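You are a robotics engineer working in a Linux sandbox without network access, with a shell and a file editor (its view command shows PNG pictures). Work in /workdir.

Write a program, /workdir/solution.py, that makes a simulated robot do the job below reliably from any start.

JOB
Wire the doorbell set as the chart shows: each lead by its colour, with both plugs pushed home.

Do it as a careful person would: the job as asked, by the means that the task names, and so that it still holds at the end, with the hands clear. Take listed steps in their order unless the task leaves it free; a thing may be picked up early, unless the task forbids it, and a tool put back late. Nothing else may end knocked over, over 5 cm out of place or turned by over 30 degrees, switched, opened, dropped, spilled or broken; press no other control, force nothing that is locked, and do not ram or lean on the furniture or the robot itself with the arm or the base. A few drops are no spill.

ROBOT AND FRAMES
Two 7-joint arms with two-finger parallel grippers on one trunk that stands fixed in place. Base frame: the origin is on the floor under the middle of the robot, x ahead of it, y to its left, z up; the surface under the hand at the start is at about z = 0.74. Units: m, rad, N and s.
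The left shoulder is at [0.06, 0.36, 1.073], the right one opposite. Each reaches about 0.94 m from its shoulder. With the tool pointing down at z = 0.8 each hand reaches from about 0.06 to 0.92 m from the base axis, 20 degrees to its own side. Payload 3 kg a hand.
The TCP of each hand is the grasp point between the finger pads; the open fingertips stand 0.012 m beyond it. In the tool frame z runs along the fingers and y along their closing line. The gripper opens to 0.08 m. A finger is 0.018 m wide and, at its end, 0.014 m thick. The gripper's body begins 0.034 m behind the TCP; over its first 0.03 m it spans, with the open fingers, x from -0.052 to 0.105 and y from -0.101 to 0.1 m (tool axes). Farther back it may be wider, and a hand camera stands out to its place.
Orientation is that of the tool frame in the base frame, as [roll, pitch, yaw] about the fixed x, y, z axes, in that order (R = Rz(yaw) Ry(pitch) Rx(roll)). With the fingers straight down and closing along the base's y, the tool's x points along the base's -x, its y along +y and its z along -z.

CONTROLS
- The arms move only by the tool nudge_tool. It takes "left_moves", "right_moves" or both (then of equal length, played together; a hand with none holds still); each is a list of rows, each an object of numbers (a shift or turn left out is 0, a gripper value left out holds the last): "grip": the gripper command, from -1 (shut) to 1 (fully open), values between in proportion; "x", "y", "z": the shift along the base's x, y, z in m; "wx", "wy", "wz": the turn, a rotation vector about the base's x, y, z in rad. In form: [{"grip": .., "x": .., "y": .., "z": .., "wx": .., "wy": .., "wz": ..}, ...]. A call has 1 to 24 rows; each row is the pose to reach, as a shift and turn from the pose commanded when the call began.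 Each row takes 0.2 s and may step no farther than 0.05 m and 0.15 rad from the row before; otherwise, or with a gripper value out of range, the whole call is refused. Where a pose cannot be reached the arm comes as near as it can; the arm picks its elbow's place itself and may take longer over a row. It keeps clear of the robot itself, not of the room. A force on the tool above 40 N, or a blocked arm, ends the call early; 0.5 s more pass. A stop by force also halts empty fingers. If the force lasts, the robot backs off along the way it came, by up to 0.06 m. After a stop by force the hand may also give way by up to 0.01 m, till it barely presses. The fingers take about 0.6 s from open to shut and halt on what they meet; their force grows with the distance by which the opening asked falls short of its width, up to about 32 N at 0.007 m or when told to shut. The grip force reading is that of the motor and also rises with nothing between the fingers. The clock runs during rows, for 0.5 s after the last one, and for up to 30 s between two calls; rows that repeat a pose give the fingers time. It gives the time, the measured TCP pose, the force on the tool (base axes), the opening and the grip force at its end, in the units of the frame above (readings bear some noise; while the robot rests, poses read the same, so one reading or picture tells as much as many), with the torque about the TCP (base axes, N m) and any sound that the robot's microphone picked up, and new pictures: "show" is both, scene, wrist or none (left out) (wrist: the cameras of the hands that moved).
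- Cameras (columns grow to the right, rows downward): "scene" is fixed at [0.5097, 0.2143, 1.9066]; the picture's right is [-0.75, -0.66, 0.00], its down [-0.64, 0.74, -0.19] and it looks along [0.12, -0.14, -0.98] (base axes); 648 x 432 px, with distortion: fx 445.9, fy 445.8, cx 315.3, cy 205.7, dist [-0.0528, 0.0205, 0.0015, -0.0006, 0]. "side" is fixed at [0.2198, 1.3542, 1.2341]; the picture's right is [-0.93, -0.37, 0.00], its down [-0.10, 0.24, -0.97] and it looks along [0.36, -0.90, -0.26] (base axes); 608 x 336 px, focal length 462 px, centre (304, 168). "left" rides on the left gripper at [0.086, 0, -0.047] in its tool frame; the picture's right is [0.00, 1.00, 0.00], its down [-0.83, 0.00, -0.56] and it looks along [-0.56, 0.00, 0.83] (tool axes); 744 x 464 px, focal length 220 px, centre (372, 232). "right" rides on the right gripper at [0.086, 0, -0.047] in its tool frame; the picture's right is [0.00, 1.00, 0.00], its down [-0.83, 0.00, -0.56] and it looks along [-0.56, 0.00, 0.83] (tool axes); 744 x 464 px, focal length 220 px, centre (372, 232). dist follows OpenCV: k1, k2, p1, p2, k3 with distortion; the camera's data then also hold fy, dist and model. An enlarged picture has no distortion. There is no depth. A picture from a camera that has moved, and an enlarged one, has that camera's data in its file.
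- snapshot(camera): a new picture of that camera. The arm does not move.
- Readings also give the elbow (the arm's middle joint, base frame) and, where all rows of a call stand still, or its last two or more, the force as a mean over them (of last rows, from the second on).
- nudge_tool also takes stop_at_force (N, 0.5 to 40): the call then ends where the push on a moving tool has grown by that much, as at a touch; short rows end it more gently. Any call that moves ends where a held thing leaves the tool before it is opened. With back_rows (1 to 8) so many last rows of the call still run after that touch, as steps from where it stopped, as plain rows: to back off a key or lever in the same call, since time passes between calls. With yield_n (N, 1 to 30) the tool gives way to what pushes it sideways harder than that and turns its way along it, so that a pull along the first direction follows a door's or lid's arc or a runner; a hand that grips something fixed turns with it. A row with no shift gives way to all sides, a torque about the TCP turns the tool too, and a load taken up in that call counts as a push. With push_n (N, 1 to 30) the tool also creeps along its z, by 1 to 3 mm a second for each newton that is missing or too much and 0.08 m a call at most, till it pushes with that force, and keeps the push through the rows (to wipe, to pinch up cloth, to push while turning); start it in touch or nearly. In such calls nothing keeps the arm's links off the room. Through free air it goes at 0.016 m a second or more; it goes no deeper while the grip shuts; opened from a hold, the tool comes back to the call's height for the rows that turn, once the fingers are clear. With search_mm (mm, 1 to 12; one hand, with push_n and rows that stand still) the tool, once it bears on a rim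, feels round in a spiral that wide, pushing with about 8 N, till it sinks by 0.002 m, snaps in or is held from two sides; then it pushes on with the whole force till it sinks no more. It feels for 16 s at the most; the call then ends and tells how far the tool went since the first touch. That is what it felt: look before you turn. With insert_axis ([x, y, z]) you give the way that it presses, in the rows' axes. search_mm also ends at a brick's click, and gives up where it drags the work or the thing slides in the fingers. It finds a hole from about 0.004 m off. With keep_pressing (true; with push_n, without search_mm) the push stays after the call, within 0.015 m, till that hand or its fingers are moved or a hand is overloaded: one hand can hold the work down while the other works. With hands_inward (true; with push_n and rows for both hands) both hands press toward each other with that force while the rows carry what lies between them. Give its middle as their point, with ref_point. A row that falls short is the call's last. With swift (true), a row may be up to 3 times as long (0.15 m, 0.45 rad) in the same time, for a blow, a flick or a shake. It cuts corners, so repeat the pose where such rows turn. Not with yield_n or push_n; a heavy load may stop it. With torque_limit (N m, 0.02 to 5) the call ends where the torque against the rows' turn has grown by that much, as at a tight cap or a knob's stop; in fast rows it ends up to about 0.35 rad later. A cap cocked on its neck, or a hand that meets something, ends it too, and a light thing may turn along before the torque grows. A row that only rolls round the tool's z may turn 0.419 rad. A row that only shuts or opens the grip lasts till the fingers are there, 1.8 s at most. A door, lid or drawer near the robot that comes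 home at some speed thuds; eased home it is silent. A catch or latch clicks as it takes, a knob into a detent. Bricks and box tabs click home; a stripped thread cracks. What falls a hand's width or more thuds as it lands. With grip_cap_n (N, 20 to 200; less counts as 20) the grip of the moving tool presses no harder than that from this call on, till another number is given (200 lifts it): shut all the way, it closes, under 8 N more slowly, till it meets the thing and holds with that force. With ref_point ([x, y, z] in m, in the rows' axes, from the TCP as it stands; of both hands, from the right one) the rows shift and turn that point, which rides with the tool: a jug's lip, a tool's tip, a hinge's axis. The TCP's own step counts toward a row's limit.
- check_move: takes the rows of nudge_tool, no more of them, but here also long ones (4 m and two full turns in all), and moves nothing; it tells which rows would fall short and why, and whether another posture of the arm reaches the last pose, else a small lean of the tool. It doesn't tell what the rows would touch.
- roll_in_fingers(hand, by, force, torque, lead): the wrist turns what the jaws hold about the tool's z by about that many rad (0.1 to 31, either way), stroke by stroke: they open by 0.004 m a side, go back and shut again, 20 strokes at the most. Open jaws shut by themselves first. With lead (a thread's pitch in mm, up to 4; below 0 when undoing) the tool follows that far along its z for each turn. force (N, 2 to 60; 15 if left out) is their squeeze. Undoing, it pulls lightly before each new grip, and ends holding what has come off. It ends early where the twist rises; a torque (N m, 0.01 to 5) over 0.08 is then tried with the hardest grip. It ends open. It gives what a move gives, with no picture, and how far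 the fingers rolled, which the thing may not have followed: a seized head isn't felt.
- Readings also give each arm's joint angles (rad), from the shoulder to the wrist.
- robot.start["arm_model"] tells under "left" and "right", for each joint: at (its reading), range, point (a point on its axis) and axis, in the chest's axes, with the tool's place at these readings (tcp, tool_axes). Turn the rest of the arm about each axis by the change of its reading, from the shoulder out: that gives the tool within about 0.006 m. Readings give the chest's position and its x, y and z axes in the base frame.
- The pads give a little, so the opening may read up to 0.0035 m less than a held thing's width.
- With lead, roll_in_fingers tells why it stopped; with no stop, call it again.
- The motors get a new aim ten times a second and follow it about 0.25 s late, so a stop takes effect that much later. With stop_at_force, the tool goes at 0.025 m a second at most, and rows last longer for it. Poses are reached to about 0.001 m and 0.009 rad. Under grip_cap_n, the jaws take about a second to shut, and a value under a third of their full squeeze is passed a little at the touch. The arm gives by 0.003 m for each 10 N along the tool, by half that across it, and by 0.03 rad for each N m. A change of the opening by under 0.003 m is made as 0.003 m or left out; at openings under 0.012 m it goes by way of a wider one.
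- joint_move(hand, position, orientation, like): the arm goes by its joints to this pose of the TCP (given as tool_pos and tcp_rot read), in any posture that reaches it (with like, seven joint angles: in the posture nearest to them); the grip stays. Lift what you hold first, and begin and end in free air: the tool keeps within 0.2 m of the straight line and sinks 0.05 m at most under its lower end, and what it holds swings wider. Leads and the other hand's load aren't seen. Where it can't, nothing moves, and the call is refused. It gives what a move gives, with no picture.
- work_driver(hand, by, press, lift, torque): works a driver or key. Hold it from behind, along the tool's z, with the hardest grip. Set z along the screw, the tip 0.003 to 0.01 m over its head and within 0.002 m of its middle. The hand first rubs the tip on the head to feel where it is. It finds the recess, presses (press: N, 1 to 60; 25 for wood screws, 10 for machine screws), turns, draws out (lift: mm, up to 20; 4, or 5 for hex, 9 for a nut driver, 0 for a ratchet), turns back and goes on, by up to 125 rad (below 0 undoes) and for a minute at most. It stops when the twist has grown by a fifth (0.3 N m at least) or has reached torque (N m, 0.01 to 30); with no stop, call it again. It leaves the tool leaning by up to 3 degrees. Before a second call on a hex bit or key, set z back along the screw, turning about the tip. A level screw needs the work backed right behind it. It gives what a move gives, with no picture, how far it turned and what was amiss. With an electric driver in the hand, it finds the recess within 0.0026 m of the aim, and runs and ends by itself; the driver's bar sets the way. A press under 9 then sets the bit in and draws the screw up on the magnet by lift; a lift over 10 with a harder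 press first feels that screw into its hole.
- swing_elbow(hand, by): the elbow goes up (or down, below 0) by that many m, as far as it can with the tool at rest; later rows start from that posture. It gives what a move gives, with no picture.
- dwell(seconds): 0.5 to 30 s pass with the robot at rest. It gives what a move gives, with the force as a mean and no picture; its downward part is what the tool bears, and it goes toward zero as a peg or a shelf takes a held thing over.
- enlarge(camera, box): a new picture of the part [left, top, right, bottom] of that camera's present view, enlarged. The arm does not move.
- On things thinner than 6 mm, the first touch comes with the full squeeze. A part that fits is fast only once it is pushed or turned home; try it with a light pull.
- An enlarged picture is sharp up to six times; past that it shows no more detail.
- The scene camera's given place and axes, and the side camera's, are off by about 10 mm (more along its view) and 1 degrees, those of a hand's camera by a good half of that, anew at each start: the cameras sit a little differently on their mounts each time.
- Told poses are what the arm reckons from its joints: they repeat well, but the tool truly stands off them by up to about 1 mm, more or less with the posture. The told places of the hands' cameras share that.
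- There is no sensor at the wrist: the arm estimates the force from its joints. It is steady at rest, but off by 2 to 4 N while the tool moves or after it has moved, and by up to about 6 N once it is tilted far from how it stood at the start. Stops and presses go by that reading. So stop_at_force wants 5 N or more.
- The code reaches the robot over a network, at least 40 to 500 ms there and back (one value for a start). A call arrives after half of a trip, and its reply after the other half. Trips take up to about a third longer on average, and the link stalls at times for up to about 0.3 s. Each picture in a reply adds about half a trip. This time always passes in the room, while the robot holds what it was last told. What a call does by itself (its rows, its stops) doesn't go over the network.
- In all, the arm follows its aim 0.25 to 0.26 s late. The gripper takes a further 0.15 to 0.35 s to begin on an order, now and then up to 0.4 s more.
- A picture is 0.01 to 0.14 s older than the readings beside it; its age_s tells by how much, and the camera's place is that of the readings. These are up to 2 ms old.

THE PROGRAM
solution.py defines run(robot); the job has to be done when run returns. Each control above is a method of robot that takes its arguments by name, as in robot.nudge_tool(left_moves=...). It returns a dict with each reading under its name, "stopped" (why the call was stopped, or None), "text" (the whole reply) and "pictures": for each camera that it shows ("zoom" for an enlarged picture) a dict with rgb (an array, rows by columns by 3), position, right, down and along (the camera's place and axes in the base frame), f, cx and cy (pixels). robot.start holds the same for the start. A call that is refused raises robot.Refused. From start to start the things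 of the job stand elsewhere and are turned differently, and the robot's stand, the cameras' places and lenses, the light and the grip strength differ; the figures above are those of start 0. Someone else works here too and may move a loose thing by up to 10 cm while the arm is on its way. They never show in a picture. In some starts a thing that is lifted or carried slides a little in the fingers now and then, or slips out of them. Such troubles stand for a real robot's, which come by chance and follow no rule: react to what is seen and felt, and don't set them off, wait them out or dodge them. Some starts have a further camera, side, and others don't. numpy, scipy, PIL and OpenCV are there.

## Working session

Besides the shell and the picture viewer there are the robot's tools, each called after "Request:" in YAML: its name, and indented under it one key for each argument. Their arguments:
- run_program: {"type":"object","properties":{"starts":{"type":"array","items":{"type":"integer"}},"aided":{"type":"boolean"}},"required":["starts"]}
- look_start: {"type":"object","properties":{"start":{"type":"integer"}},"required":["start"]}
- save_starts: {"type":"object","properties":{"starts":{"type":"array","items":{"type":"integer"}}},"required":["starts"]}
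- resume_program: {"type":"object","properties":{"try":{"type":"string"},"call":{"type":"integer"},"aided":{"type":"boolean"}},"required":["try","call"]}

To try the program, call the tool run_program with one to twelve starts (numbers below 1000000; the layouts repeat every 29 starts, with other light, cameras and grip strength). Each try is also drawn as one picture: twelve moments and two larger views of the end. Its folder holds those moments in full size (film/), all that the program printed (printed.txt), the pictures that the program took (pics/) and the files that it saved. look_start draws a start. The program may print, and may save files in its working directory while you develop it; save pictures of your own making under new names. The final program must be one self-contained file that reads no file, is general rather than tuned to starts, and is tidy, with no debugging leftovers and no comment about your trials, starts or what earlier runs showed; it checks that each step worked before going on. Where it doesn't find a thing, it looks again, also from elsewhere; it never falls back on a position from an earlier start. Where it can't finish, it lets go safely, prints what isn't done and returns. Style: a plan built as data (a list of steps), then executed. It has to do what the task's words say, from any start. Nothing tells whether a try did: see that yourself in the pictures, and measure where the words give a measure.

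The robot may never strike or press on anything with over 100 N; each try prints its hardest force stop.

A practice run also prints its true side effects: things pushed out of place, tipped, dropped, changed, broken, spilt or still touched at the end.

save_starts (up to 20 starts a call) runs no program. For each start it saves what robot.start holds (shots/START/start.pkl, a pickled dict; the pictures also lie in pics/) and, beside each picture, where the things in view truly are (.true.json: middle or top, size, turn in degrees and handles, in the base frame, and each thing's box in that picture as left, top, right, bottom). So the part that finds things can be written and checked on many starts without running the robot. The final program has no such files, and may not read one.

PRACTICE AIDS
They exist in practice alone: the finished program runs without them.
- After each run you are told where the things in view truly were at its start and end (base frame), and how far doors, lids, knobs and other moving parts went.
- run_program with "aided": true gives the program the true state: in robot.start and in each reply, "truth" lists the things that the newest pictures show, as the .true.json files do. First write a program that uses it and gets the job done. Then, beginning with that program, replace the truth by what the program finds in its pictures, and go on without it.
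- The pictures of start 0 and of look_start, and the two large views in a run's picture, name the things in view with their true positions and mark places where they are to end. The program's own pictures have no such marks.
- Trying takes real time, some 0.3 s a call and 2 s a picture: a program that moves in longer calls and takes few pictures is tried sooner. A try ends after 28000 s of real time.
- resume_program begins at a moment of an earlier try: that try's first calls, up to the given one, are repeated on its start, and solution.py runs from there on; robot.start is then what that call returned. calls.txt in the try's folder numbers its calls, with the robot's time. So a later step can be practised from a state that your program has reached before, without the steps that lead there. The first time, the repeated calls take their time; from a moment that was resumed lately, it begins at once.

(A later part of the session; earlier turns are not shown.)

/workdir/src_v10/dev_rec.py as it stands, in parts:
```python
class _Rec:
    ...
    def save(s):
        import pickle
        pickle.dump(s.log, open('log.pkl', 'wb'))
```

View /workdir/runs/023_start285/film.png

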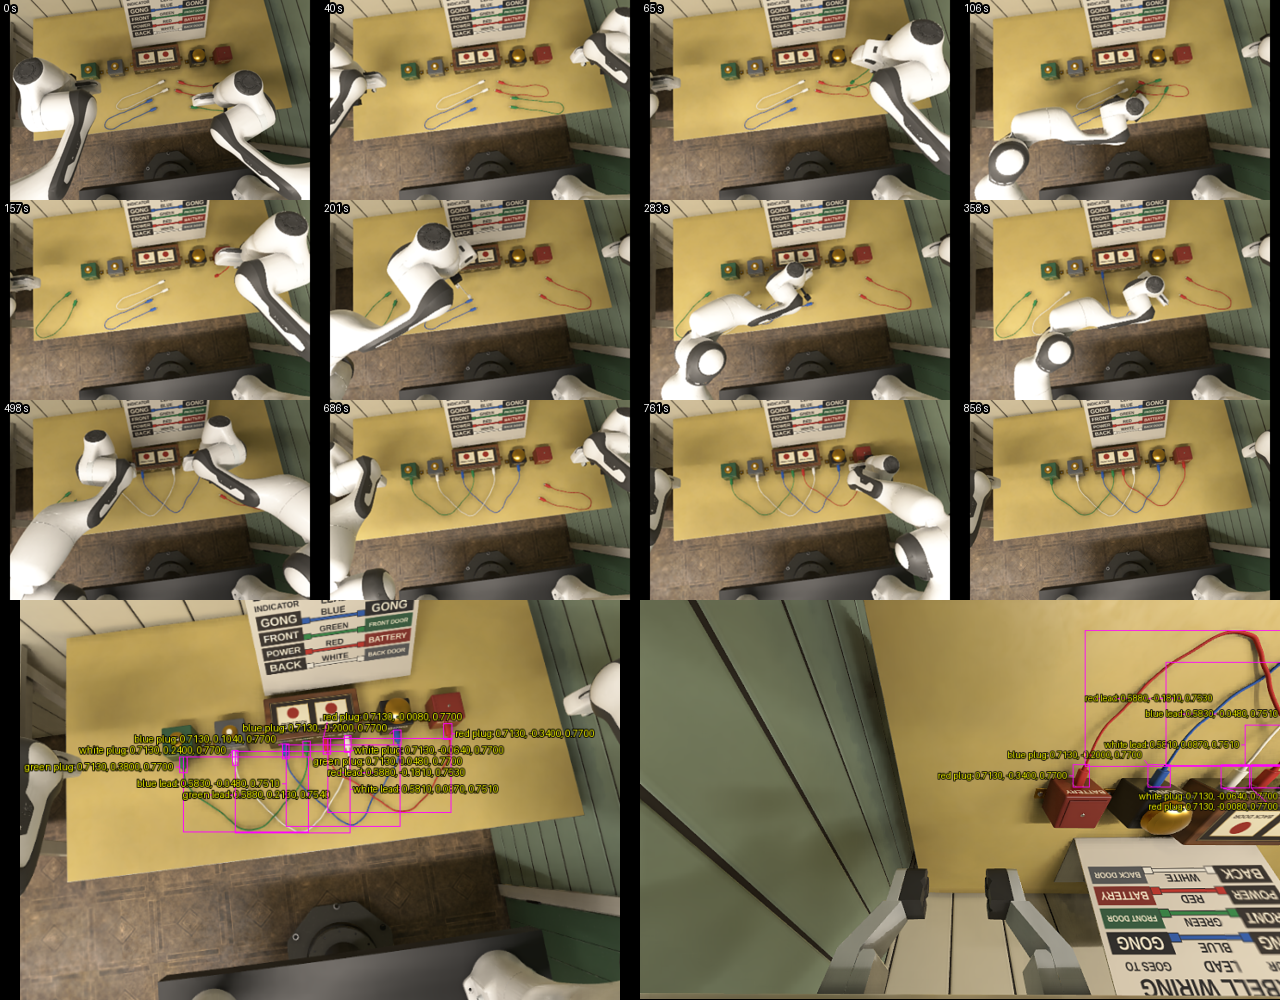

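```bash
cd /workdir && python3 - <<'E'
import glob
from PIL import Image, ImageDraw
ds=sorted(glob.glob('runs/023_start*'))
W,H=540,360
m=Image.new('RGB',(3*W,4*H))
for i,d in enumerate(ds):
    f=sorted(glob.glob(d+'/film/*.png'))[-1]
    im=Image.open(f).convert('RGB').resize((W,H),Image.LANCZOS)
    ImageDraw.Draw(im).text((4,4),d[-3:],fill=(255,0,255))
    m.paste(im,((i%3)*W,(i//3)*H))
m.save('view/ends_023.png')
E
cmp solution.py runs/023_start296/solution.py && echo same
```

```text
same
```

View /workdir/view/ends_023.png

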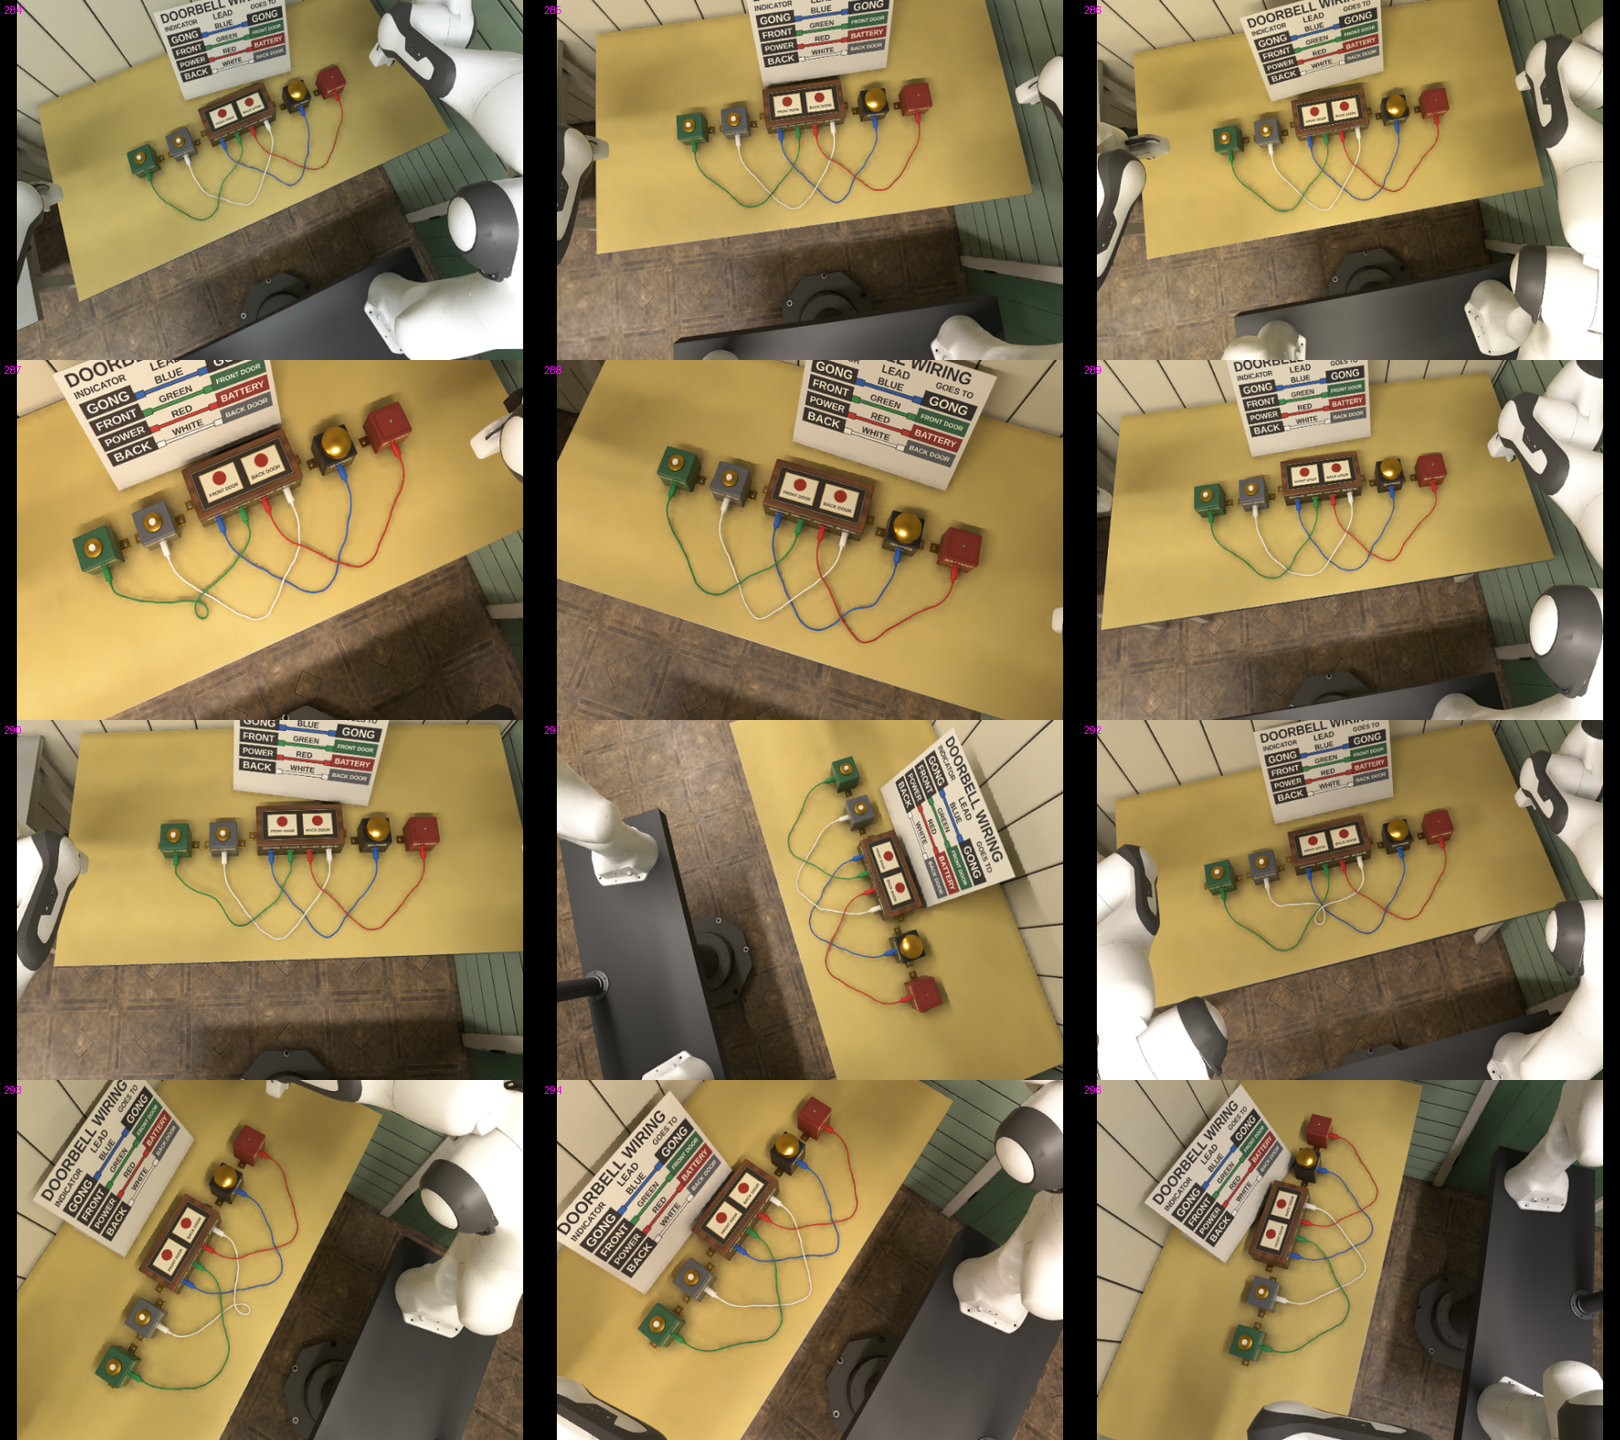

